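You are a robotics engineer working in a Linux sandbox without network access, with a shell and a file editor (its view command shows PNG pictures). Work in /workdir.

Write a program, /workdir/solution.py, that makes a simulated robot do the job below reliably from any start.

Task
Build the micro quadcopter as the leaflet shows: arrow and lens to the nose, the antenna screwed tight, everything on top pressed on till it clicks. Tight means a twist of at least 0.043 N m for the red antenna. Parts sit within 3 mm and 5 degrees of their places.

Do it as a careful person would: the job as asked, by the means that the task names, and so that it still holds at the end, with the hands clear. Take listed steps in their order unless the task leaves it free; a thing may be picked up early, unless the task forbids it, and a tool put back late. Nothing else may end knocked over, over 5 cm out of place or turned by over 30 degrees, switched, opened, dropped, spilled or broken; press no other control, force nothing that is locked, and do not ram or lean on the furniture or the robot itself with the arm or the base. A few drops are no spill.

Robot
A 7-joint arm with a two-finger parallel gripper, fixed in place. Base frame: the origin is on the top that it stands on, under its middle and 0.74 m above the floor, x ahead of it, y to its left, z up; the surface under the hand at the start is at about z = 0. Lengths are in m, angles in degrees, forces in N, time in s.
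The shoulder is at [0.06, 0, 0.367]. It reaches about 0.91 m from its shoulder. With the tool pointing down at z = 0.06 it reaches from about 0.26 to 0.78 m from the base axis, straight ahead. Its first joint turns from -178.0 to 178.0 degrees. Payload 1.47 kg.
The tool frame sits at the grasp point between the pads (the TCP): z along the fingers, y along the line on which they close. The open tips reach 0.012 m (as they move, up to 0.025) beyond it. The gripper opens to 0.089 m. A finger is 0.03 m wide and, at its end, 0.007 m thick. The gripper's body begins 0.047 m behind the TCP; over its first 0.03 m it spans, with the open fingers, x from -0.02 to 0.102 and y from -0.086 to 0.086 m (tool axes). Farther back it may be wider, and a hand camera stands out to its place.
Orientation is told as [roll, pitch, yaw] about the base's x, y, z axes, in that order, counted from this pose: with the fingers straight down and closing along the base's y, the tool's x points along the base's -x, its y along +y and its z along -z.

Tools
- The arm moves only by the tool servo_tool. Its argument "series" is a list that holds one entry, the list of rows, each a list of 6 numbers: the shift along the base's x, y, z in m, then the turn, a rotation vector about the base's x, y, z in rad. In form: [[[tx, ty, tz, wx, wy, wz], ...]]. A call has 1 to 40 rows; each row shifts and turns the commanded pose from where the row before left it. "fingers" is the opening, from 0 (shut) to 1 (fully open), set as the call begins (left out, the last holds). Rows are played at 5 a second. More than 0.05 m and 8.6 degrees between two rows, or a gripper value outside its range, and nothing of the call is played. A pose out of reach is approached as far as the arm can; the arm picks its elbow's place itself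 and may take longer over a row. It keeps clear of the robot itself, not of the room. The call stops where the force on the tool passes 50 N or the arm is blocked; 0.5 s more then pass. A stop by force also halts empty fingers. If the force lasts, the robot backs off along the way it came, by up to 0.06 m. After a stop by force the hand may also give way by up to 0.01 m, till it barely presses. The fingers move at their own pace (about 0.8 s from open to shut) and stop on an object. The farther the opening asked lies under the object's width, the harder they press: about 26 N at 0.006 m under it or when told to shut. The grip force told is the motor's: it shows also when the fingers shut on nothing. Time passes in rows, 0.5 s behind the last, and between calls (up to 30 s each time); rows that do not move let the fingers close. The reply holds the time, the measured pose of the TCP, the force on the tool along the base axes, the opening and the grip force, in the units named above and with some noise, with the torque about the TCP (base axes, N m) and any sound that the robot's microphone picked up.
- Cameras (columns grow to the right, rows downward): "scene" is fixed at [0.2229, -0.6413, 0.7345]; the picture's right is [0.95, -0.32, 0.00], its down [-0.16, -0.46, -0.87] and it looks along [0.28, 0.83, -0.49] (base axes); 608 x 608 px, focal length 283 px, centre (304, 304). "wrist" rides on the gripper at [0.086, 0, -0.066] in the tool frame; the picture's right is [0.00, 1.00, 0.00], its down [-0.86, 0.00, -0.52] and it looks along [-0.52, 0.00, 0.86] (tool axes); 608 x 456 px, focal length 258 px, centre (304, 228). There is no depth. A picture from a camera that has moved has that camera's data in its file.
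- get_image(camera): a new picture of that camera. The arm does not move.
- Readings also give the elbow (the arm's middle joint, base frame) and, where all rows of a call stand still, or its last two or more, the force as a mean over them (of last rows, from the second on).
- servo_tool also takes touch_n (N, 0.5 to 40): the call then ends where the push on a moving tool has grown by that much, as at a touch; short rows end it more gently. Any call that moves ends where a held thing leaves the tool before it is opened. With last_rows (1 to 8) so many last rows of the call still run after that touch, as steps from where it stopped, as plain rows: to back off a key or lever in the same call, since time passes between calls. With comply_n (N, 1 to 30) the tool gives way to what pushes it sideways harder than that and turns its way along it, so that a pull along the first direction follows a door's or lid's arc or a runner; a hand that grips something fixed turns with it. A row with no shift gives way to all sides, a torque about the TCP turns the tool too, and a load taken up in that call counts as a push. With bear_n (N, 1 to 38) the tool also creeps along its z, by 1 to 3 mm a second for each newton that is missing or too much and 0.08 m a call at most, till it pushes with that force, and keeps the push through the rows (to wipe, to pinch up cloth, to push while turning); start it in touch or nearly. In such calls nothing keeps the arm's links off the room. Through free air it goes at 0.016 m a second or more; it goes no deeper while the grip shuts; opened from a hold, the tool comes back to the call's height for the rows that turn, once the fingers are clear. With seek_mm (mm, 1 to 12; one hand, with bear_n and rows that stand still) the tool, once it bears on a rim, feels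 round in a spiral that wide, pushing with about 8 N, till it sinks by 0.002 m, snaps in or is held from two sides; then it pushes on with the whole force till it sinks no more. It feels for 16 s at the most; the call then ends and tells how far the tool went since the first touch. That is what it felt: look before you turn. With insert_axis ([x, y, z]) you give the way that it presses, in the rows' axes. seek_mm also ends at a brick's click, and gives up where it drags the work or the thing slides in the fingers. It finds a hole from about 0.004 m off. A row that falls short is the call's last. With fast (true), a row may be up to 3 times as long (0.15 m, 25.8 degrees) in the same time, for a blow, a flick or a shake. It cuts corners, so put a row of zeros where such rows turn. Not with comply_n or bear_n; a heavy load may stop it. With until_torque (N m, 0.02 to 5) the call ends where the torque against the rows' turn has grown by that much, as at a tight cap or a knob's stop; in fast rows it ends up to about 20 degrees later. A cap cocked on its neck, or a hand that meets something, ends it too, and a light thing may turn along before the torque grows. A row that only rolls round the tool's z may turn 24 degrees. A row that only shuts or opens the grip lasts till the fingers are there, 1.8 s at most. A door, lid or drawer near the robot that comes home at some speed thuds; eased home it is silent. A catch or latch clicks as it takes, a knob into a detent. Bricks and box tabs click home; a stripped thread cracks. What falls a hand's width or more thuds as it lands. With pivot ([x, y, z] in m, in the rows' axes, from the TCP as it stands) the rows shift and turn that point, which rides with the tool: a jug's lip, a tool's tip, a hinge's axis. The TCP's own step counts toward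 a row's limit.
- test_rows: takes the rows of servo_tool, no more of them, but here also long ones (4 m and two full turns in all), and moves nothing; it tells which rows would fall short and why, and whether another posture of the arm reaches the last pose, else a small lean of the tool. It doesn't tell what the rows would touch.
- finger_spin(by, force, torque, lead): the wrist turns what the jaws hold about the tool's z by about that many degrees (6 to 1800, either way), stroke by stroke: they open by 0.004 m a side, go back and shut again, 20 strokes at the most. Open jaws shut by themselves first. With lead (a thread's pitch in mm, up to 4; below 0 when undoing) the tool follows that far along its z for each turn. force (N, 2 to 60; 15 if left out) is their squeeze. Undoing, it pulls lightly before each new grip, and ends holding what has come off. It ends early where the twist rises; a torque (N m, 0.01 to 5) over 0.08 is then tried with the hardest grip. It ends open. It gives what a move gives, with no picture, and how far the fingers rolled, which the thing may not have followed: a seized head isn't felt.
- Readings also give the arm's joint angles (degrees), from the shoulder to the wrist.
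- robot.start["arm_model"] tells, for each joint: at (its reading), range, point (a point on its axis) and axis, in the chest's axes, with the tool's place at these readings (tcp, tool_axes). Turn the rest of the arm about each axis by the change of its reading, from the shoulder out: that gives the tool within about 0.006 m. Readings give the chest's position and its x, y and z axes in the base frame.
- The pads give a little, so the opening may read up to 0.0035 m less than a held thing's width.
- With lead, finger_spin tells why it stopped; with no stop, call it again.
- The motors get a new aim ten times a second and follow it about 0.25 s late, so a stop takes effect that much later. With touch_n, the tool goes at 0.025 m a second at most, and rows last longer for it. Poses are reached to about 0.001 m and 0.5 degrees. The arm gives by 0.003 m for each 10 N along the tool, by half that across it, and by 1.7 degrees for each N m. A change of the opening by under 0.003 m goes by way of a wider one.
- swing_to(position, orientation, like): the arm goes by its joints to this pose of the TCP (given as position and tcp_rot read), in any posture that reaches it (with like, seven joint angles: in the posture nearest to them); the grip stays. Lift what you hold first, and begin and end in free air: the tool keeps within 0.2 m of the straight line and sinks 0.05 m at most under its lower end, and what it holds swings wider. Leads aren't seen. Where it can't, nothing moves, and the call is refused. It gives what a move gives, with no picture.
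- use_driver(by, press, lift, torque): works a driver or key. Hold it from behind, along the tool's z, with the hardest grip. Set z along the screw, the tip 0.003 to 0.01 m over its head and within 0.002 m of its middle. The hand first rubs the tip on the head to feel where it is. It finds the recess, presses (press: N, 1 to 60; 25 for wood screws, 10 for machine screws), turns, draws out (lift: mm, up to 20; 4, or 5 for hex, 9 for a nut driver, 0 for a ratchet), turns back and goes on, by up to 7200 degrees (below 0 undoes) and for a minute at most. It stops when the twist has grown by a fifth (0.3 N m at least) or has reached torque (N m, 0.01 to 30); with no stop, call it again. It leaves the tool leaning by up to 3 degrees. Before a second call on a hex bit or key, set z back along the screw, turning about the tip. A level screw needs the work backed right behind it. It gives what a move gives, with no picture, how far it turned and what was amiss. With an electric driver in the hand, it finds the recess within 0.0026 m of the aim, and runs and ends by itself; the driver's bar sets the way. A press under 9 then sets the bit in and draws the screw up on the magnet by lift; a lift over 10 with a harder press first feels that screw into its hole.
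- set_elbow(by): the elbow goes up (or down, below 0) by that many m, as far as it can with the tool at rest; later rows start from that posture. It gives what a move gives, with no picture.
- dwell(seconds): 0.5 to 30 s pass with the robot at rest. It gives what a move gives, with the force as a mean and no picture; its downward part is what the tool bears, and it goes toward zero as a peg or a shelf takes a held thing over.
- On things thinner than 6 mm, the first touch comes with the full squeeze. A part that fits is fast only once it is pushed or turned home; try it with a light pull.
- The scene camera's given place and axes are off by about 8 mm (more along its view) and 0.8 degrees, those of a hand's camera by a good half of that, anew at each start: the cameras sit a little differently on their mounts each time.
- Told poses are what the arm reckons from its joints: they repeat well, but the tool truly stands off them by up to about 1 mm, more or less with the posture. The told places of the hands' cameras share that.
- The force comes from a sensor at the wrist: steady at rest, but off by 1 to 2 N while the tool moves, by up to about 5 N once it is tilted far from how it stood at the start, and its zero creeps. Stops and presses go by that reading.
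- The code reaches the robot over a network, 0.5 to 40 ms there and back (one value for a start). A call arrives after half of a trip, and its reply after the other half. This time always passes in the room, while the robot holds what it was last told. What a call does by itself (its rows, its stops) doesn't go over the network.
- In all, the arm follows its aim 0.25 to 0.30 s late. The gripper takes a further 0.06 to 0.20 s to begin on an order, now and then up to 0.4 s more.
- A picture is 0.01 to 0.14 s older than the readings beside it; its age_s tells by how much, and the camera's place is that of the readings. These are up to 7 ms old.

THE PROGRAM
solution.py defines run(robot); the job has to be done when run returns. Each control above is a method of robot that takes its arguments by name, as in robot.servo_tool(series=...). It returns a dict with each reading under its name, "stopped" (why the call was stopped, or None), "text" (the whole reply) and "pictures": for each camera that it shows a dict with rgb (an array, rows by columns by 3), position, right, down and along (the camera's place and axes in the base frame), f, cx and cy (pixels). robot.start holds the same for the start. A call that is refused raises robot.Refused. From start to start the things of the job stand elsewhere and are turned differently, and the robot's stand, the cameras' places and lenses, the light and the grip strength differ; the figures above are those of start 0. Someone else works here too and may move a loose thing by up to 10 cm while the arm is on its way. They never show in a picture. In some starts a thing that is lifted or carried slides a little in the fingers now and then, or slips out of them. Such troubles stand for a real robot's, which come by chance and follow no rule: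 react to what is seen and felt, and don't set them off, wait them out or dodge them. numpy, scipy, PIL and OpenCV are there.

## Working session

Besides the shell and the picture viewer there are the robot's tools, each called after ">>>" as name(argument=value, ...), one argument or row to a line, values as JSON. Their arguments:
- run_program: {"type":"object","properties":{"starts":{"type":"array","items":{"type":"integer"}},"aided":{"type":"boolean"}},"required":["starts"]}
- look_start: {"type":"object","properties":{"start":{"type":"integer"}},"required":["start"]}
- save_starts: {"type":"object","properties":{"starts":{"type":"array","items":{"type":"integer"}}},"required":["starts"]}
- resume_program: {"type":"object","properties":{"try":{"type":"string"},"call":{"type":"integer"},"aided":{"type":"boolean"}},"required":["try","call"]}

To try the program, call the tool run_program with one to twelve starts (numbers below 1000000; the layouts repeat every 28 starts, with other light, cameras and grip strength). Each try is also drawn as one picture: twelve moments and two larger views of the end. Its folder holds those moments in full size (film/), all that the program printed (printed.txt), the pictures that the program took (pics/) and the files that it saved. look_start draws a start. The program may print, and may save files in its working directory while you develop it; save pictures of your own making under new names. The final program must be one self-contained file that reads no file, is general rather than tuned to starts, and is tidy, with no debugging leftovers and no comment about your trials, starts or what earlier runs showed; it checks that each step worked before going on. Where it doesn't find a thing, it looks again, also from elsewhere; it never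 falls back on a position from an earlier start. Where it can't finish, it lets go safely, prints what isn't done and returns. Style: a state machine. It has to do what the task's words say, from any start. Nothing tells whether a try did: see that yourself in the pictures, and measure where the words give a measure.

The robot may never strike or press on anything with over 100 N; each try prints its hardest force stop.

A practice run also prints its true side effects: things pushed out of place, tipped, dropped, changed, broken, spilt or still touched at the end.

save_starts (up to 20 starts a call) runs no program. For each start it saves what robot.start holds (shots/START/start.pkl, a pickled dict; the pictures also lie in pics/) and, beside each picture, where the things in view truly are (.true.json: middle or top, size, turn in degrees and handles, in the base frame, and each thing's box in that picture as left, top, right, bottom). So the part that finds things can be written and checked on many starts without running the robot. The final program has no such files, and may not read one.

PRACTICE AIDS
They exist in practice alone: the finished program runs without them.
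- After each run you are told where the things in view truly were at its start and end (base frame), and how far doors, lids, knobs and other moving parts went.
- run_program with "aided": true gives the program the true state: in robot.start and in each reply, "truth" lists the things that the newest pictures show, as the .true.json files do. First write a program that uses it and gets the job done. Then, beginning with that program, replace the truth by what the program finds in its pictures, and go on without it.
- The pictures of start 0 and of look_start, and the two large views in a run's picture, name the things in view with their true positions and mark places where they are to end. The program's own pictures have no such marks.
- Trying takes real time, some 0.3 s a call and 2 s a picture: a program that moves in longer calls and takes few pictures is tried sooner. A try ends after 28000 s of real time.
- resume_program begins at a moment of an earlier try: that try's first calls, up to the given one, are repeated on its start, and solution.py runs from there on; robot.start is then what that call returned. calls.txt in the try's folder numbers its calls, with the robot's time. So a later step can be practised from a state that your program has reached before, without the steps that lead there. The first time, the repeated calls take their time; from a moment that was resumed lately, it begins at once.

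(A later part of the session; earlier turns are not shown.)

View /workdir/tmp/m.png

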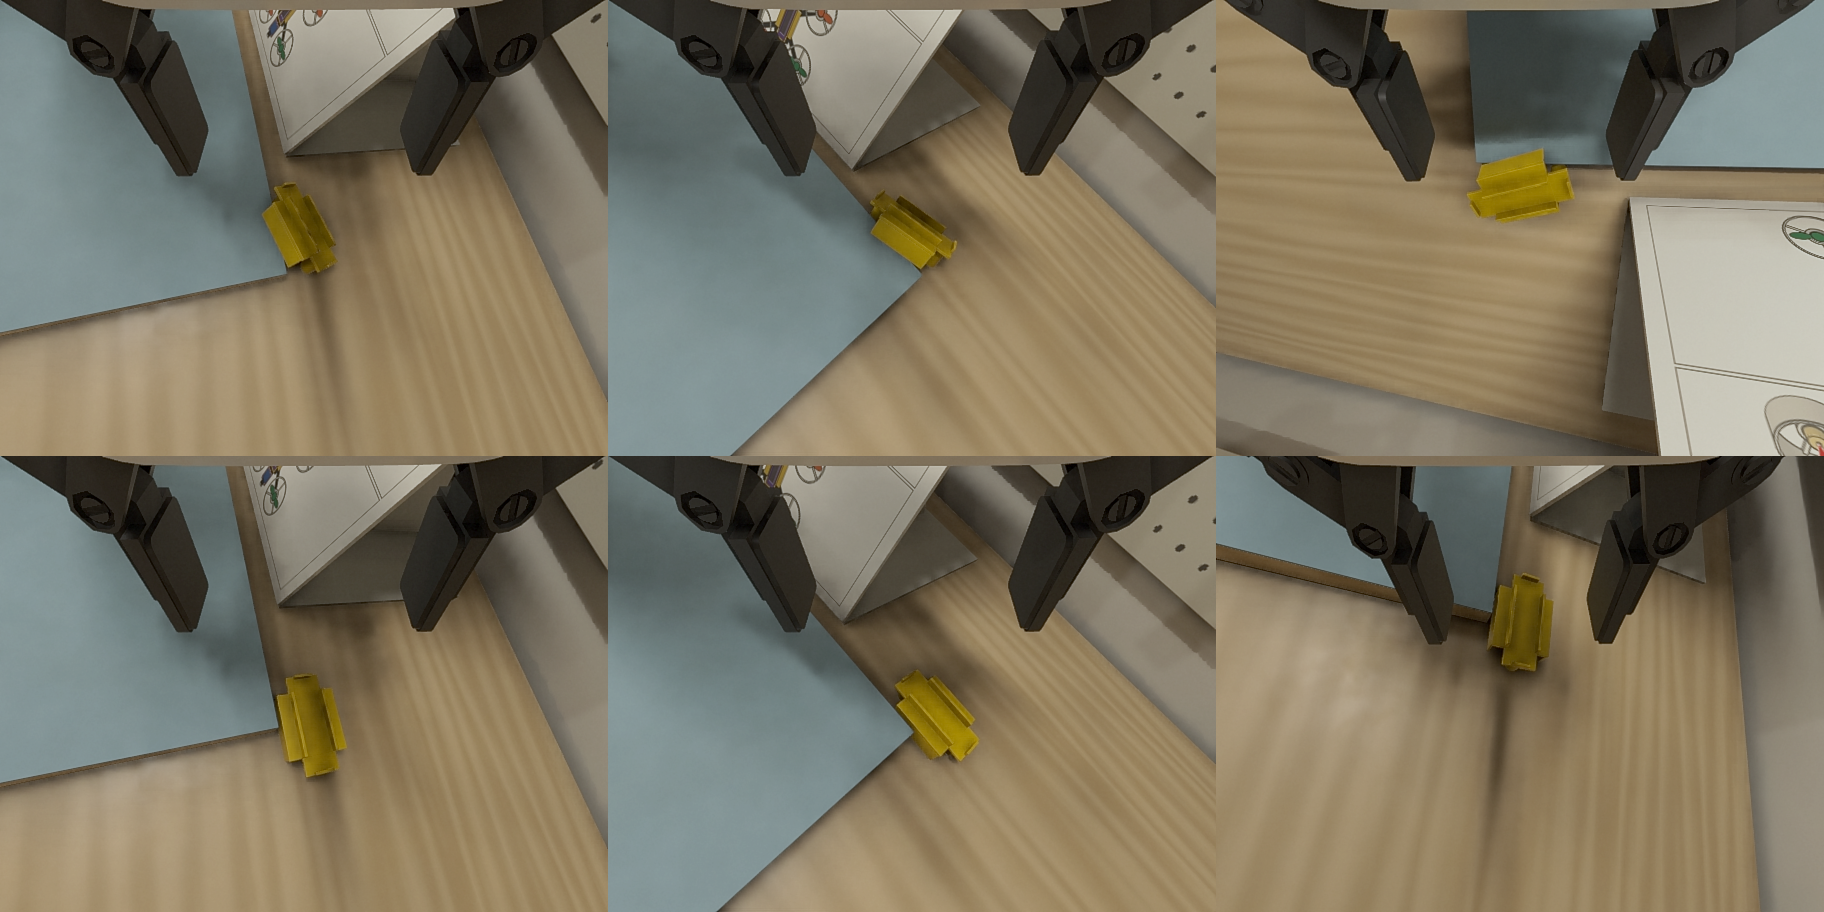

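```bash
cd /workdir && for d in runs/02[01]_start*; do echo "## $d $(grep -c set_elbow $d/trace.txt) elbow, $(grep -c '!! straighten' $d/trace.txt) straighten"; grep -B2 -A1 "set_elbow" $d/trace.txt | grep -E "servo_tool|set_elbow|straighten|swing" | sed -E 's/F=\[[^]]*\]//; s/rot=//' | cut -c1-170 | head -14; done
```

```text
## runs/020_start17 0 elbow, 0 straighten
## runs/020_start2 0 elbow, 0 straighten
## runs/020_start3 0 elbow, 1 straighten
## runs/020_start7 0 elbow, 4 straighten
## runs/021_start11 5 elbow, 0 straighten
  #326 t=567.7 servo_tool 18 {'fingers': 1.0} p=[0.4651, 0.0381, 0.0874] [-0.1, 0.1, 90.1]  w=0.0887 g=0.1 j=[60, 29, -49, 139, 48, 30, 61]
  #328 t=570.0 set_elbow  {'by': 0.3} p=[0.4648, 0.0384, 0.0878] [-0.1, 0.2, 90.1]  w=0.0887 g=0.0 j=[8, 18, -3, 142, 2, 20, 94]
  #330 t=576.8 servo_tool 31 {'fingers': 1.0} p=[0.4646, 0.0389, 0.087] [0.3, -0.4, -45.2]  w=0.0887 g=0.1 j=[-38, 24, 39, 140, -38, 25, -102]
  #332 t=578.8 set_elbow  {'by': 0.3} p=[0.4646, 0.0388, 0.0871] [0.2, -0.3, -44.9]  w=0.0887 g=0.0 j=[-30, 22, 32, 141, -30, 23, -107]
  #334 t=582.7 servo_tool 16 {'fingers': 1.0} p=[0.4666, 0.0386, 0.0878] [-0.2, 0.1, -150.2]  w=0.0887 g=0.1 j=[-8, 19, 12, 141, -10, 21, -17]
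  #353 t=610.0 set_elbow  {'by': 0.3} p=[0.5744, 0.2716, 0.1069] [-0.1, 0.0, 0.9]  w=0.0648 g=0.1 j=[7, 42, 24, 100, -23, 44, -138]
  #355 t=614.9 servo_tool 21 {'fingers': 1.0} p=[0.4068, 0.1425, 0.1013] [-0.1, 0.1, -134.9]  w=0.0887 g=0.0 j=[17, 11, 5, 149, -2, 20, -21]
  #450 t=721.7 servo_tool 10 {'fingers': 1.0} p=[0.5361, 0.119, 0.2248] [-0.1, 0.1, -179.8]  w=0.0887 g=0.0 j=[54, 15, -41, 121, 13, 49, 4]
  #452 t=722.6 set_elbow  {'by': 0.3} p=[0.5358, 0.1193, 0.2248] [-0.1, 0.1, -179.8]  w=0.0887 g=0.0 j=[54, 15, -41, 121, 13, 49, 4]
  #454 t=725.4 servo_tool 10 {'fingers': 1.0} p=[0.6355, 0.3488, 0.2249] [0.0, -0.2, -120.2]  w=0.0887 g=0.2 j=[43, 49, -20, 64, 16, 70, -36]
  #468 t=746.9 servo_tool 1 {'fingers': 0.308} p=[0.7727, 0.2344, 0.0962] [-19.7, 4.1, 119.3]  w=0.0272 g=0.0 j=[40, 68, -36, 66, 49, 39, 55]
  #469 t=748.4 set_elbow  {'by': 0.3} p=[0.7729, 0.2347, 0.0958] [-19.7, 4.1, 119.3]  w=0.0272 g=0.0 j=[22, 61, -5, 69, 7, 30, 74]
  #471 t=756.2 servo_tool 36 {} p=[0.7966, 0.2413, 0.0916] [0.0, -20.1, -14.5]  w=0.0272 g=0.0 j=[12, 75, 22, 44, -42, 50, -127]
## runs/021_start12 5 elbow, 0 straighten
  #164 t=214.7 set_elbow  {'by': 0.3} p=[0.4266, 0.2795, 0.1247] [0.3, 9.6, 0.0]  w=0.0639 g=0.0 j=[7, 26, 28, 123, -9, 43, -138]
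  #166 t=219.1 servo_tool 19 {'fingers': 1.0} p=[0.5598, 0.2641, 0.138] [-0.1, -0.3, -119.7]  w=0.0887 g=0.2 j=[26, 33, 2, 105, -2, 43, -31]
  #309 t=526.8 servo_tool 31 {'fingers': 1.0} p=[0.1672, 0.381, 0.1183] [0.1, -0.1, 30.1]  w=0.0887 g=0.0 j=[32, 15, 39, 144, -21, 26, -120]
  #311 t=528.7 set_elbow  {'by': 0.3} p=[0.1673, 0.3811, 0.1184] [0.1, -0.1, 30.0]  w=0.0887 g=0.1 j=[32, 14, 39, 144, -21, 26, -120]
  #313 t=533.5 servo_tool 21 {'fingers': 1.0} p=[0.1785, 0.3949, 0.1201] [-0.1, 0.1, -119.9]  w=0.0887 g=0.1 j=[56, 14, 16, 141, -8, 26, 19]
  #339 t=570.7 servo_tool 1 {'fingers': 0.308} p=[0.6665, 0.1677, 0.1099] [-19.3, 4.5, 119.1]  w=0.0267 g=0.0 j=[41, 43, -25, 105, 46, 20, 43]
  #340 t=571.7 set_elbow  {'by': 0.3} p=[0.6665, 0.1679, 0.1099] [-19.3, 4.6, 119.1]  w=0.0267 g=0.2 j=[35, 41, -19, 106, 37, 17, 49]
  #342 t=574.0 servo_tool 8 {} p=[0.6909, 0.1829, 0.0865] [-0.2, 0.4, 145.8]  w=0.0267 g=0.1 j=[30, 56, -19, 76, 20, 51, 40]
  #407 t=642.9 servo_tool 4 {} p=[0.5805, 0.1701, 0.0941] [5.9, 60.3, -89.5]  w=0.0257 g=0.0 j=[-50, 65, 55, 115, 26, 28, -126]
  #408 t=644.4 set_elbow  {'by': 0.3} p=[0.5814, 0.1707, 0.0953] [6.1, 60.3, -89.3]  w=0.0257 g=0.0 j=[-15, 45, 16, 110, 72, 53, -151]
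  #410 t=648.2 servo_tool 16 {'fingers': 1.0} p=[0.5913, 0.1856, 0.1191] [0.1, -0.1, -134.9]  w=0.0883 g=0.0 j=[37, 36, -19, 106, 17, 41, -37]
  #415 t=654.5 servo_tool 1 {'fingers': 0.308} p=[0.588, 0.1714, 0.1184] [0.0, 0.0, 105.0]  w=0.0273 g=0.1 j=[56, 43, -42, 106, 39, 47, 68]
  #416 t=655.7 set_elbow  {'by': 0.3} p=[0.588, 0.1711, 0.1189] [0.0, 0.1, 105.1]  w=0.0273 g=0.0 j=[35, 35, -18, 108, 16, 40, 82]
  #418 t=659.1 servo_tool 14 {} p=[0.5853, 0.176, 0.0864] [0.1, 0.0, -168.3]  w=0.0267 g=0.1 j=[19, 37, -1, 108, 1, 35, 6]
## runs/021_start14 2 elbow, 0 straighten
  #109 t=156.3 servo_tool 5 {} p=[0.4716, 0.0877, 0.074] [-0.4, 39.1, -101.0]  w=0.0772 g=0.2 j=[-66, 51, 56, 143, -6, 11, -94]
  #110 t=158.4 set_elbow  {'by': 0.3} p=[0.4725, 0.0871, 0.0746] [-0.3, 39.2, -101.0]  w=0.0767 g=0.0 j=[-16, 27, 15, 136, 72, 34, -148]
  #112 t=161.4 servo_tool 12 {'fingers': 1.0} p=[0.4761, 0.0936, 0.0927] [0.1, 0.1, -135.0]  w=0.0889 g=0.1 j=[30, 20, -16, 138, 14, 23, -42]
  #117 t=167.7 servo_tool 1 {'fingers': 0.612} p=[0.4724, 0.0958, 0.0921] [-0.1, 0.0, 105.1]  w=0.0541 g=0.1 j=[54, 25, -38, 137, 35, 27, 63]
  #118 t=168.7 set_elbow  {'by': 0.3} p=[0.4724, 0.096, 0.0921] [-0.1, 0.0, 105.1]  w=0.0541 g=0.0 j=[47, 23, -31, 137, 28, 25, 68]
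  #120 t=171.5 servo_tool 11 {} p=[0.475, 0.0941, 0.071] [0.1, -0.1, 168.9]  w=0.0541 g=0.0 j=[31, 24, -16, 137, 18, 20, 10]
## runs/021_start17 11 elbow, 0 straighten
  #64 t=98.7 servo_tool 9 {'fingers': 1.0} p=[0.2045, 0.3712, 0.1059] [0.3, 0.1, -75.0]  w=0.0889 g=0.0 j=[33, 16, 33, 143, -22, 24, -20]
  #66 t=99.6 set_elbow  {'by': 0.3} p=[0.2048, 0.3712, 0.1058] [0.3, 0.1, -75.0]  w=0.0889 g=0.1 j=[33, 16, 33, 143, -22, 24, -20]
  #68 t=103.9 servo_tool 18 {'fingers': 1.0} p=[0.2116, 0.3615, 0.1064] [-0.2, -0.1, 164.9]  w=0.0889 g=0.0 j=[53, 13, 13, 145, -7, 22, 88]
  #131 t=175.6 set_elbow  {'by': 0.3} p=[0.5868, 0.2137, 0.0847] [0.3, 50.1, -75.8]  w=0.0627 g=24.8 j=[-11, 51, 22, 97, 42, 53, -132]
  #133 t=182.1 servo_tool 29 {} p=[0.5951, 0.217, 0.0696] [-1.0, -35.1, 161.5]  w=0.0627 g=25.3 j=[19, 69, -11, 53, 28, 90, 24]
  #154 t=207.3 set_elbow  {'by': 0.3} p=[0.5735, 0.2228, 0.0903] [-0.1, 19.8, 163.6]  w=0.0627 g=24.8 j=[44, 35, -19, 120, -15, 12, 60]
  #156 t=210.9 servo_tool 14 {} p=[0.5889, 0.2159, 0.0752] [0.3, -45.1, 139.1]  w=0.0627 g=25.1 j=[1, 66, 14, 63, 20, 83, 43]
  #240 t=312.8 servo_tool 33 {'fingers': 1.0} p=[0.6936, 0.1159, 0.0869] [0.0, 0.0, -14.7]  w=0.0889 g=0.0 j=[-14, 58, 35, 79, -37, 54, -136]
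  #242 t=314.4 set_elbow  {'by': 0.3} p=[0.6947, 0.115, 0.0867] [0.0, 0.0, -14.9]  w=0.0889 g=0.0 j=[-4, 54, 20, 80, -21, 50, -144]
  #244 t=318.7 servo_tool 18 {'fingers': 1.0} p=[0.7039, 0.1172, 0.087] [-0.2, 0.1, -134.8]  w=0.0889 g=0.2 j=[12, 54, -2, 76, 2, 50, -36]
  #255 t=333.7 set_elbow  {'by': 0.3} p=[0.6966, 0.1267, 0.0665] [0.4, 59.9, 107.4]  w=0.0581 g=24.4 j=[42, 75, -25, 61, -36, 69, 125]
  #257 t=342.6 servo_tool 40 {} p=[0.4386, 0.2597, 0.1219] [9.2, -27.4, -32.1]  w=0.0581 g=24.9 j=[32, 17, 6, 137, -76, 24, -42]
  #364 t=464.6 servo_tool 5 {} p=[0.5808, 0.1992, 0.0866] [-2.6, 65.0, -104.0]  w=0.0308 g=0.0 j=[-45, 65, 53, 115, 49, 25, -138]
  #365 t=466.3 set_elbow  {'by': 0.3} p=[0.581, 0.1994, 0.0871] [-2.6, 65.0, -104.0]  w=0.0308 g=0.0 j=[-1, 45, 3, 112, 90, 60, -153]
## runs/021_start2 8 elbow, 1 straighten
  #169 t=234.3 set_elbow  {'by': 0.3} p=[0.2165, 0.1562, 0.0827] [-11.0, -30.9, -170.0]  w=0.0179 g=28.2 j=[72, 14, -39, 156, 41, 49, -13]
  #171 t=239.0 servo_tool 20 {} p=[0.4855, 0.3075, 0.0896] [-3.5, 59.7, 153.6]  w=0.0179 g=27.6 j=[91, 48, -41, 120, -69, 33, 151]
  #239 t=447.7 servo_tool 31 {'fingers': 1.0} p=[0.2638, 0.3752, 0.1103] [0.0, -0.1, 104.8]  w=0.0888 g=0.1 j=[110, 24, -45, 136, 35, 31, 111]
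  #241 t=450.1 set_elbow  {'by': 0.3} p=[0.264, 0.3752, 0.1102] [-0.1, 0.0, 104.9]  w=0.0888 g=0.1 j=[77, 17, -14, 138, 10, 26, 130]
  #243 t=455.4 servo_tool 23 {'fingers': 1.0} p=[0.2597, 0.3857, 0.1098] [0.1, 0.2, -90.0]  w=0.0888 g=0.0 j=[52, 18, 10, 136, -7, 26, -22]
  #305 t=541.6 servo_tool 32 {'fingers': 1.0} p=[0.2953, 0.109, 0.0866] [19.6, 3.7, 105.6]  w=0.0888 g=0.0 j=[92, 21, -61, 153, 30, 42, 78]
  #307 t=543.6 set_elbow  {'by': 0.3} p=[0.2955, 0.1089, 0.0866] [19.5, 3.7, 105.7]  w=0.0888 g=0.1 j=[61, 11, -34, 154, 10, 38, 92]
  #309 t=546.8 servo_tool 13 {'fingers': 1.0} p=[0.2898, 0.1067, 0.0886] [11.4, 16.6, 61.5]  w=0.0888 g=0.1 j=[66, 10, -39, 155, 11, 38, 137]
  #311 t=548.7 set_elbow  {'by': 0.3} p=[0.2898, 0.1067, 0.0886] [11.5, 16.5, 61.6]  w=0.0888 g=0.0 j=[66, 10, -39, 155, 11, 38, 137]
  #313 t=554.2 servo_tool 24 {'fingers': 1.0} p=[0.2967, 0.1152, 0.085] [3.8, -19.5, -165.5]  w=0.0888 g=0.1 j=[47, 10, -20, 153, 6, 37, 6]
  #340 t=595.1 servo_tool 1 {'fingers': 0.207} p=[0.2972, 0.1941, 0.1011] [19.7, 3.6, 120.6]  w=0.0179 g=0.1 j=[91, 19, -49, 144, 20, 46, 84]
  #341 t=596.1 set_elbow  {'by': 0.3} p=[0.2977, 0.194, 0.1009] [19.7, 3.7, 120.6]  w=0.0179 g=0.1 j=[83, 16, -42, 144, 16, 45, 88]
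  #343 t=599.9 servo_tool 16 {} p=[0.2739, 0.1816, 0.0875] [-0.5, -9.5, -164.8]  w=0.0179 g=0.0 j=[72, 6, -30, 159, 19, 25, 8]
  #350 t=605.8 set_elbow  {'by': 0.3} p=[0.2745, 0.182, 0.0872] [-0.4, -9.5, -164.9]  w=0.012 g=28.2 j=[74, 7, -33, 159, 20, 25, 7]
## runs/021_start25 11 elbow, 2 straighten
  #33 t=66.3 servo_tool 23 {'fingers': 1.0} p=[0.2838, -0.6728, 0.0837] [20.2, 1.0, -164.9]  w=0.0889 g=0.0 j=[-90, 58, 22, 82, -38, 26, -63]
  #35 t=67.8 set_elbow  {'by': 0.3} p=[0.284, -0.673, 0.0838] [20.2, 1.0, -164.9]  w=0.0889 g=0.0 j=[-84, 56, 15, 83, -28, 24, -69]
  #37 t=74.5 servo_tool 30 {'fingers': 1.0} p=[0.2758, -0.6844, 0.0859] [-20.2, -0.8, 15.1]  w=0.0889 g=0.1 j=[-58, 58, -18, 80, 30, 26, 74]
  #126 t=205.5 set_elbow  {'by': 0.3} p=[0.2814, -0.3754, 0.1023] [0.7, -0.5, 0.2]  w=0.04 g=0.1 j=[-34, 21, -24, 135, 20, 27, 105]
  #128 t=209.4 servo_tool 16 {'fingers': 1.0} p=[0.3495, -0.2269, 0.1104] [0.1, -0.1, 104.9]  w=0.0889 g=0.0 j=[-30, 9, -7, 150, 3, 21, 35]
  #156 t=240.9 set_elbow  {'by': 0.3} p=[0.2331, -0.3727, 0.1086] [0.2, 0.1, 0.0]  w=0.026 g=0.1 j=[-36, 17, -27, 141, 18, 26, 102]
  #158 t=245.2 servo_tool 15 {'fingers': 1.0} p=[0.1133, -0.4733, 0.0959] [0.4, -0.1, 59.6]  w=0.0889 g=0.2 j=[-67, 26, -16, 126, 14, 29, 27]
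  #188 t=288.2 servo_tool 18 {'fingers': 1.0} p=[0.2259, -0.5915, 0.1077] [-19.2, 4.8, 29.3]  w=0.0884 g=0.1 j=[-55, 39, -18, 110, 36, 15, 49]
  #190 t=289.6 set_elbow  {'by': 0.3} p=[0.226, -0.5909, 0.1076] [-19.5, 5.0, 29.3]  w=0.0884 g=0.1 j=[-64, 38, -8, 112, 20, 11, 61]
  #192 t=295.9 servo_tool 28 {'fingers': 1.0} p=[0.2342, -0.5809, 0.1045] [19.9, 0.3, -165.1]  w=0.0884 g=0.0 j=[-93, 39, 18, 112, -40, 14, -59]
  #194 t=297.5 set_elbow  {'by': 0.3} p=[0.234, -0.5807, 0.1043] [19.9, 0.3, -165.1]  w=0.0884 g=0.0 j=[-87, 38, 11, 113, -28, 11, -67]
  #196 t=301.8 servo_tool 18 {'fingers': 1.0} p=[0.24, -0.6181, 0.1105] [0.2, -0.2, 90.3]  w=0.0884 g=0.1 j=[-70, 49, -5, 81, 5, 50, 13]
  #225 t=333.4 servo_tool 1 {'fingers': 0.376} p=[0.3252, -0.1453, 0.1302] [0.0, 0.0, 60.1]  w=0.0328 g=0.0 j=[-79, -9, 55, 163, 18, 24, 78]
  #226 t=334.3 set_elbow  {'by': 0.3} p=[0.3252, -0.1453, 0.1302] [0.0, 0.0, 60.1]  w=0.0328 g=0.0 j=[-79, -9, 55, 163, 18, 24, 78]
## runs/021_start4 11 elbow, 0 straighten
  #50 t=87.5 servo_tool 5 {} p=[0.5854, 0.2186, 0.0876] [-0.1, 30.5, -100.1]  w=0.0472 g=0.1 j=[-30, 52, 47, 116, -18, 17, -63]
  #51 t=89.2 set_elbow  {'by': 0.3} p=[0.5851, 0.2187, 0.0873] [-0.1, 30.5, -100.1]  w=0.0472 g=0.0 j=[-4, 39, 23, 114, 41, 22, -104]
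  #53 t=91.7 servo_tool 9 {'fingers': 1.0} p=[0.5864, 0.2218, 0.1049] [0.3, -0.1, -120.0]  w=0.0883 g=0.1 j=[32, 38, -10, 104, 10, 39, -43]
  #83 t=124.1 set_elbow  {'by': 0.3} p=[0.4264, 0.2777, 0.1016] [0.1, 0.4, 90.0]  w=0.04 g=0.2 j=[55, 23, -16, 130, 13, 28, 118]
  #85 t=128.0 servo_tool 16 {'fingers': 1.0} p=[0.6415, 0.3226, 0.1084] [0.0, 0.0, -179.8]  w=0.0888 g=0.0 j=[28, 54, 2, 73, -2, 53, 30]
  #124 t=181.9 set_elbow  {'by': 0.3} p=[0.6755, 0.4008, 0.0654] [20.2, 49.9, -74.6]  w=0.0812 g=0.1 j=[14, 66, 17, 74, 69, 32, -136]
  #126 t=188.2 servo_tool 27 {'fingers': 1.0} p=[0.6678, 0.4197, 0.0922] [-15.4, 12.8, 162.8]  w=0.0888 g=0.0 j=[56, 65, -32, 71, 46, 35, 26]
  #128 t=189.4 set_elbow  {'by': 0.3} p=[0.6672, 0.4204, 0.0925] [-15.5, 12.7, 162.8]  w=0.0888 g=0.0 j=[48, 61, -18, 72, 27, 30, 35]
  #130 t=192.2 servo_tool 11 {'fingers': 1.0} p=[0.6678, 0.4174, 0.0926] [-19.9, 3.5, 134.8]  w=0.0888 g=0.0 j=[50, 62, -22, 73, 34, 31, 60]
  #142 t=210.5 set_elbow  {'by': 0.3} p=[0.6764, 0.3965, 0.058] [19.4, 59.1, -75.5]  w=0.0812 g=0.0 j=[11, 70, 18, 71, 75, 40, -141]
  #144 t=217.2 servo_tool 29 {'fingers': 1.0} p=[0.666, 0.4189, 0.0927] [-15.9, 12.8, 163.0]  w=0.0888 g=0.0 j=[57, 65, -33, 72, 48, 35, 25]
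  #146 t=218.4 set_elbow  {'by': 0.3} p=[0.6662, 0.4188, 0.0934] [-16.0, 12.8, 163.0]  w=0.0888 g=0.1 j=[48, 60, -18, 74, 29, 29, 34]
  #148 t=221.2 servo_tool 11 {'fingers': 1.0} p=[0.6662, 0.4167, 0.0929] [-19.6, 3.3, 134.5]  w=0.0888 g=0.1 j=[51, 62, -23, 73, 35, 32, 60]
  #150 t=223.3 servo_tool 1 {'fingers': 0.909} p=[0.6662, 0.4166, 0.0927] [-19.6, 3.3, 134.5]  w=0.0808 g=0.1 j=[51, 62, -23, 73, 35, 32, 60]
## runs/021_start9 3 elbow, 0 straighten
  #214 t=414.7 servo_tool 1 {'fingers': 0.832} p=[0.1671, 0.3341, 0.1064] [0.0, -0.2, -15.0]  w=0.0739 g=0.0 j=[37, 9, 33, 153, -15, 20, -82]
  #215 t=415.6 set_elbow  {'by': 0.3} p=[0.1671, 0.3341, 0.1064] [0.0, -0.2, -15.0]  w=0.0739 g=0.0 j=[37, 9, 33, 153, -15, 20, -82]
  #217 t=419.1 servo_tool 14 {} p=[0.1719, 0.3318, 0.088] [0.0, 0.3, -104.1]  w=0.0739 g=0.1 j=[50, 12, 18, 153, -14, 16, 5]
  #269 t=500.0 set_elbow  {'by': 0.3} p=[-0.036, 0.345, 0.1071] [0.1, 0.1, 30.2]  w=0.0887 g=0.1 j=[67, 10, 36, 152, -17, 21, -92]
  #271 t=504.5 servo_tool 19 {'fingers': 1.0} p=[0.1941, 0.4124, 0.2267] [-0.2, -0.1, -75.2]  w=0.0887 g=0.0 j=[37, 2, 35, 133, -1, 46, -32]
  #371 t=661.4 servo_tool 1 {'fingers': 0.308} p=[0.6653, 0.3602, 0.0976] [-19.7, 4.7, 134.2]  w=0.0267 g=0.0 j=[50, 55, -23, 85, 38, 26, 52]
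  #372 t=662.4 set_elbow  {'by': 0.3} p=[0.6652, 0.3603, 0.0974] [-19.7, 4.7, 134.2]  w=0.0267 g=0.1 j=[45, 54, -18, 85, 30, 24, 57]
  #374 t=665.3 servo_tool 11 {} p=[0.682, 0.3791, 0.0867] [0.3, 9.9, 173.9]  w=0.0267 g=0.1 j=[42, 68, -17, 56, 12, 51, 36]
```

```bash
cd /workdir && for d in runs/021_start25 runs/021_start2; do grep -B3 -A6 '!! straighten' $d/trace.txt | sed -E 's/F=\[[^]]*\]//; s/rot=//' | cut -c1-190; echo; done; grep -B14 -A3 "fingers missed" runs/021_start2/trace.txt | cut -c1-200
```

```text
  grip_for 0.4s direct=True w=17.4 open=33.4 lean=0 slant=0 heading=-5 at=[-0.  0. 68.]
  #225 t=333.4 servo_tool 1 {'fingers': 0.376} p=[0.3252, -0.1453, 0.1302] [0.0, 0.0, 60.1]  w=0.0328 g=0.0 j=[-79, -9, 55, 163, 18, 24, 78]
  #226 t=334.3 set_elbow  {'by': 0.3} p=[0.3252, -0.1453, 0.1302] [0.0, 0.0, 60.1]  w=0.0328 g=0.0 j=[-79, -9, 55, 163, 18, 24, 78]
  !! straighten [-79.1, -8.9, 54.7, 162.6, 18.5, 23.7, 78.2] vs [-29.  -6.  -0. 163.  -0.  23.  91.]
  #228 t=337.9 servo_tool 15 {} p=[0.2802, -0.3743, 0.34] [0.1, 0.1, 30.2]  w=0.0328 g=0.1 j=[-92, -8, 31, 122, 5, 65, 87]
  #229 t=340.4 swing_to  {} p=[0.28, -0.3746, 0.3396] [-0.1, 0.0, 120.5]  w=0.0328 g=0.1 j=[-59, -7, 0, 123, 0, 64, 0]
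  #231 t=344.2 servo_tool 16 {} p=[0.3248, -0.1364, 0.1262] [0.1, -0.1, 147.0]  w=0.0328 g=0.2 j=[-42, -6, 15, 164, 4, 22, 3]
  #232 image
  confirm True (324.1,-137.6,18.0) tilt 0.0 yaw 155.3
  #234 t=346.7 servo_tool 9 {'touch_n': 4} p=[0.3243, -0.1371, 0.0855] [0.2, -0.2, 140.4]  w=0.0328 g=0.1 j=[-42, 6, 13, 163, -8, 12, 18]
--
  #323 t=594.3 servo_tool 24 {'fingers': 1.0} p=[0.1177, -0.3591, 0.1035] [-0.2, -0.1, 75.2]  w=0.0884 g=0.1 j=[34, -21, -122, 148, -42, 26, 54]
  #324 image
  #325 t=595.7 set_elbow  {'by': 0.3} p=[0.1169, -0.3595, 0.1038] [-0.3, 0.0, 75.1]  w=0.0884 g=0.1 j=[70, -11, -154, 151, -13, 20, 34]
  !! straighten [70.1, -10.8, -153.7, 150.8, -13.3, 19.9, 33.5] vs [-81.   9.   0. 151.   1.  19.  23.]
  #327 t=599.2 servo_tool 14 {} p=[0.2813, -0.3749, 0.3401] [0.5, 0.1, 90.3]  w=0.0884 g=0.0 j=[70, 10, -132, 122, 8, 65, 24]
  #328 t=602.5 swing_to  {} p=[0.2801, -0.3747, 0.3402] [-0.2, -0.3, 120.2]  w=0.0884 g=0.0 j=[-58, -7, -2, 122, 0, 65, 0]
  #330 t=608.2 servo_tool 24 {'fingers': 1.0} p=[0.1189, -0.3481, 0.1034] [-0.1, 0.3, -164.7]  w=0.0884 g=0.1 j=[-53, 9, -25, 153, 13, 19, -105]
  #331 image
  #333 t=615.5 servo_tool 31 {'fingers': 1.0} p=[0.1081, -0.3547, 0.1033] [0.4, 0.2, -29.9]  w=0.0884 g=0.0 j=[-14, 22, -61, 149, 45, 28, 95]
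  #334 image

  #387 t=650.6 servo_tool 20 {'fingers': 1.0} p=[0.3386, 0.121, 0.0872] [-0.3, 0.1, -119.9]  w=0.0888 g=0.0 j=[74, 9, -44, 161, 28, 14, -57]
  #388 image
  #389 t=651.4 set_elbow  {'by': 0.3} p=[0.3382, 0.121, 0.0872] [-0.2, 0.1, -119.9]  w=0.0888 g=0.2 j=[74, 9, -44, 161, 28, 14, -56]
  !! straighten [73.8, 8.8, -43.7, 161.3, 27.5, 13.8, -56.4] vs [ 24.   6.   0. 162.   1.  12. -38.]
  #391 t=655.4 servo_tool 15 {} p=[0.3242, 0.2793, 0.3398] [0.1, -0.1, -103.8]  w=0.0888 g=0.1 j=[88, -21, -37, 132, -14, 66, -18]
  #392 t=656.9 swing_to  {} p=[0.3243, 0.2789, 0.3394] [0.0, 0.0, -133.5]  w=0.0888 g=0.1 j=[47, -17, 0, 132, 0, 65, 0]
  #394 t=662.4 servo_tool 24 {'fingers': 1.0} p=[0.3407, 0.1095, 0.088] [0.1, -0.1, 119.9]  w=0.0888 g=0.1 j=[17, 5, 4, 163, -2, 12, 82]
  #395 image
== grip #395 t=662.4 tries=0 built=11 green propeller (336.4,114.6,0.1) tilt 0.0 yaw 61.1 score 0.74
  grip_for 0.4s direct=True w=11.4 open=27.4 lean=10 slant=10 heading=39 at=[-1.9  0.  31.1]

== inspect #262 t=482.1 tries=0 built=7 duct (202.0,243.6,18.0) tilt 0.0 yaw -20.7 score 0.58
  #264 t=485.0 servo_tool 11 {'fingers': 1.0} p=[0.206, 0.248, 0.1097] rot=[0.0, -0.1, -149.7] F=[-0.1, -0.3, 0.0] w=0.0888 g=0.1 j=[79, -3, -21, 166, -3, 17, 32]
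  #265 image
  #267 t=490.1 servo_tool 22 {'fingers': 1.0} p=[0.2097, 0.2677, 0.1064] rot=[-19.5, 5.3, -15.8] F=[-0.2, -0.5, 0.0] w=0.0888 g=0.1 j=[77, 12, -16, 144, 5, 45, -109]
  #268 image
== grip #268 t=490.1 tries=0 built=7 duct (202.2,244.1,19.2) tilt 0.2 yaw 98.2 score 0.67
  grip_for 0.6s direct=True w=58.0 open=65.0 lean=10 slant=10 heading=23 at=[ 2.2 -0.6 29. ]
  #269 t=492.7 servo_tool 1 {'fingers': 0.731} p=[0.2095, 0.2674, 0.1064] rot=[-19.5, 5.3, -15.9] F=[-0.2, -0.5, -0.3] w=0.0647 g=0.1 j=[77, 12, -16, 144, 5, 45, -108]
  #271 t=496.8 servo_tool 17 {} p=[0.2022, 0.2464, 0.0877] rot=[0.3, -10.2, -97.0] F=[0.0, -0.3, -0.4] w=0.0647 g=0.0 j=[82, 6, -20, 158, -4, 25, -17]
  #272 image
  confirm True (202.1,244.2,19.0) tilt 0.1 yaw 98.1
  #274 t=498.7 servo_tool 8 {'touch_n': 4} p=[0.2017, 0.2469, 0.0708] rot=[0.4, -10.1, -97.1] F=[0.3, -0.3, 0.7] w=0.0653 g=0.7 j=[87, 11, -23, 158, 2, 21, -21] STOP stopped in row 5: the force on the
  #275 t=499.4 servo_tool 1 {'fingers': 0.731} p=[0.2017, 0.2468, 0.0708] rot=[0.3, -10.1, -97.0] F=[0.5, -0.3, 0.5] w=0.0653 g=0.0 j=[87, 11, -23, 158, 2, 21, -21]
  #276 t=500.4 servo_tool 2 {} p=[0.2027, 0.2459, 0.0881] rot=[-0.3, -9.9, -96.9] F=[0.6, -0.3, -0.4] w=0.0647 g=0.2 j=[87, 7, -24, 158, -1, 25, -20]
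  !! grip: the fingers missed the duct
== choose #276 t=500.4 tries=1 built=7 duct (202.1,244.2,19.0) tilt 0.1 yaw 98.1 score 0.67
== inspect #276 t=500.4 tries=1 built=7 duct (202.1,244.2,19.0) tilt 0.1 yaw 98.1 score 0.67
  #278 t=502.0 servo_tool 5 {'fingers': 1.0} p=[0.2021, 0.2504, 0.1109] rot=[-0.1, 0.2, -104.9] F=[0.0, 0.0, -0.6] w=0.0888 g=0.0 j=[85, -3, -26, 166, -5, 17, -12]
```

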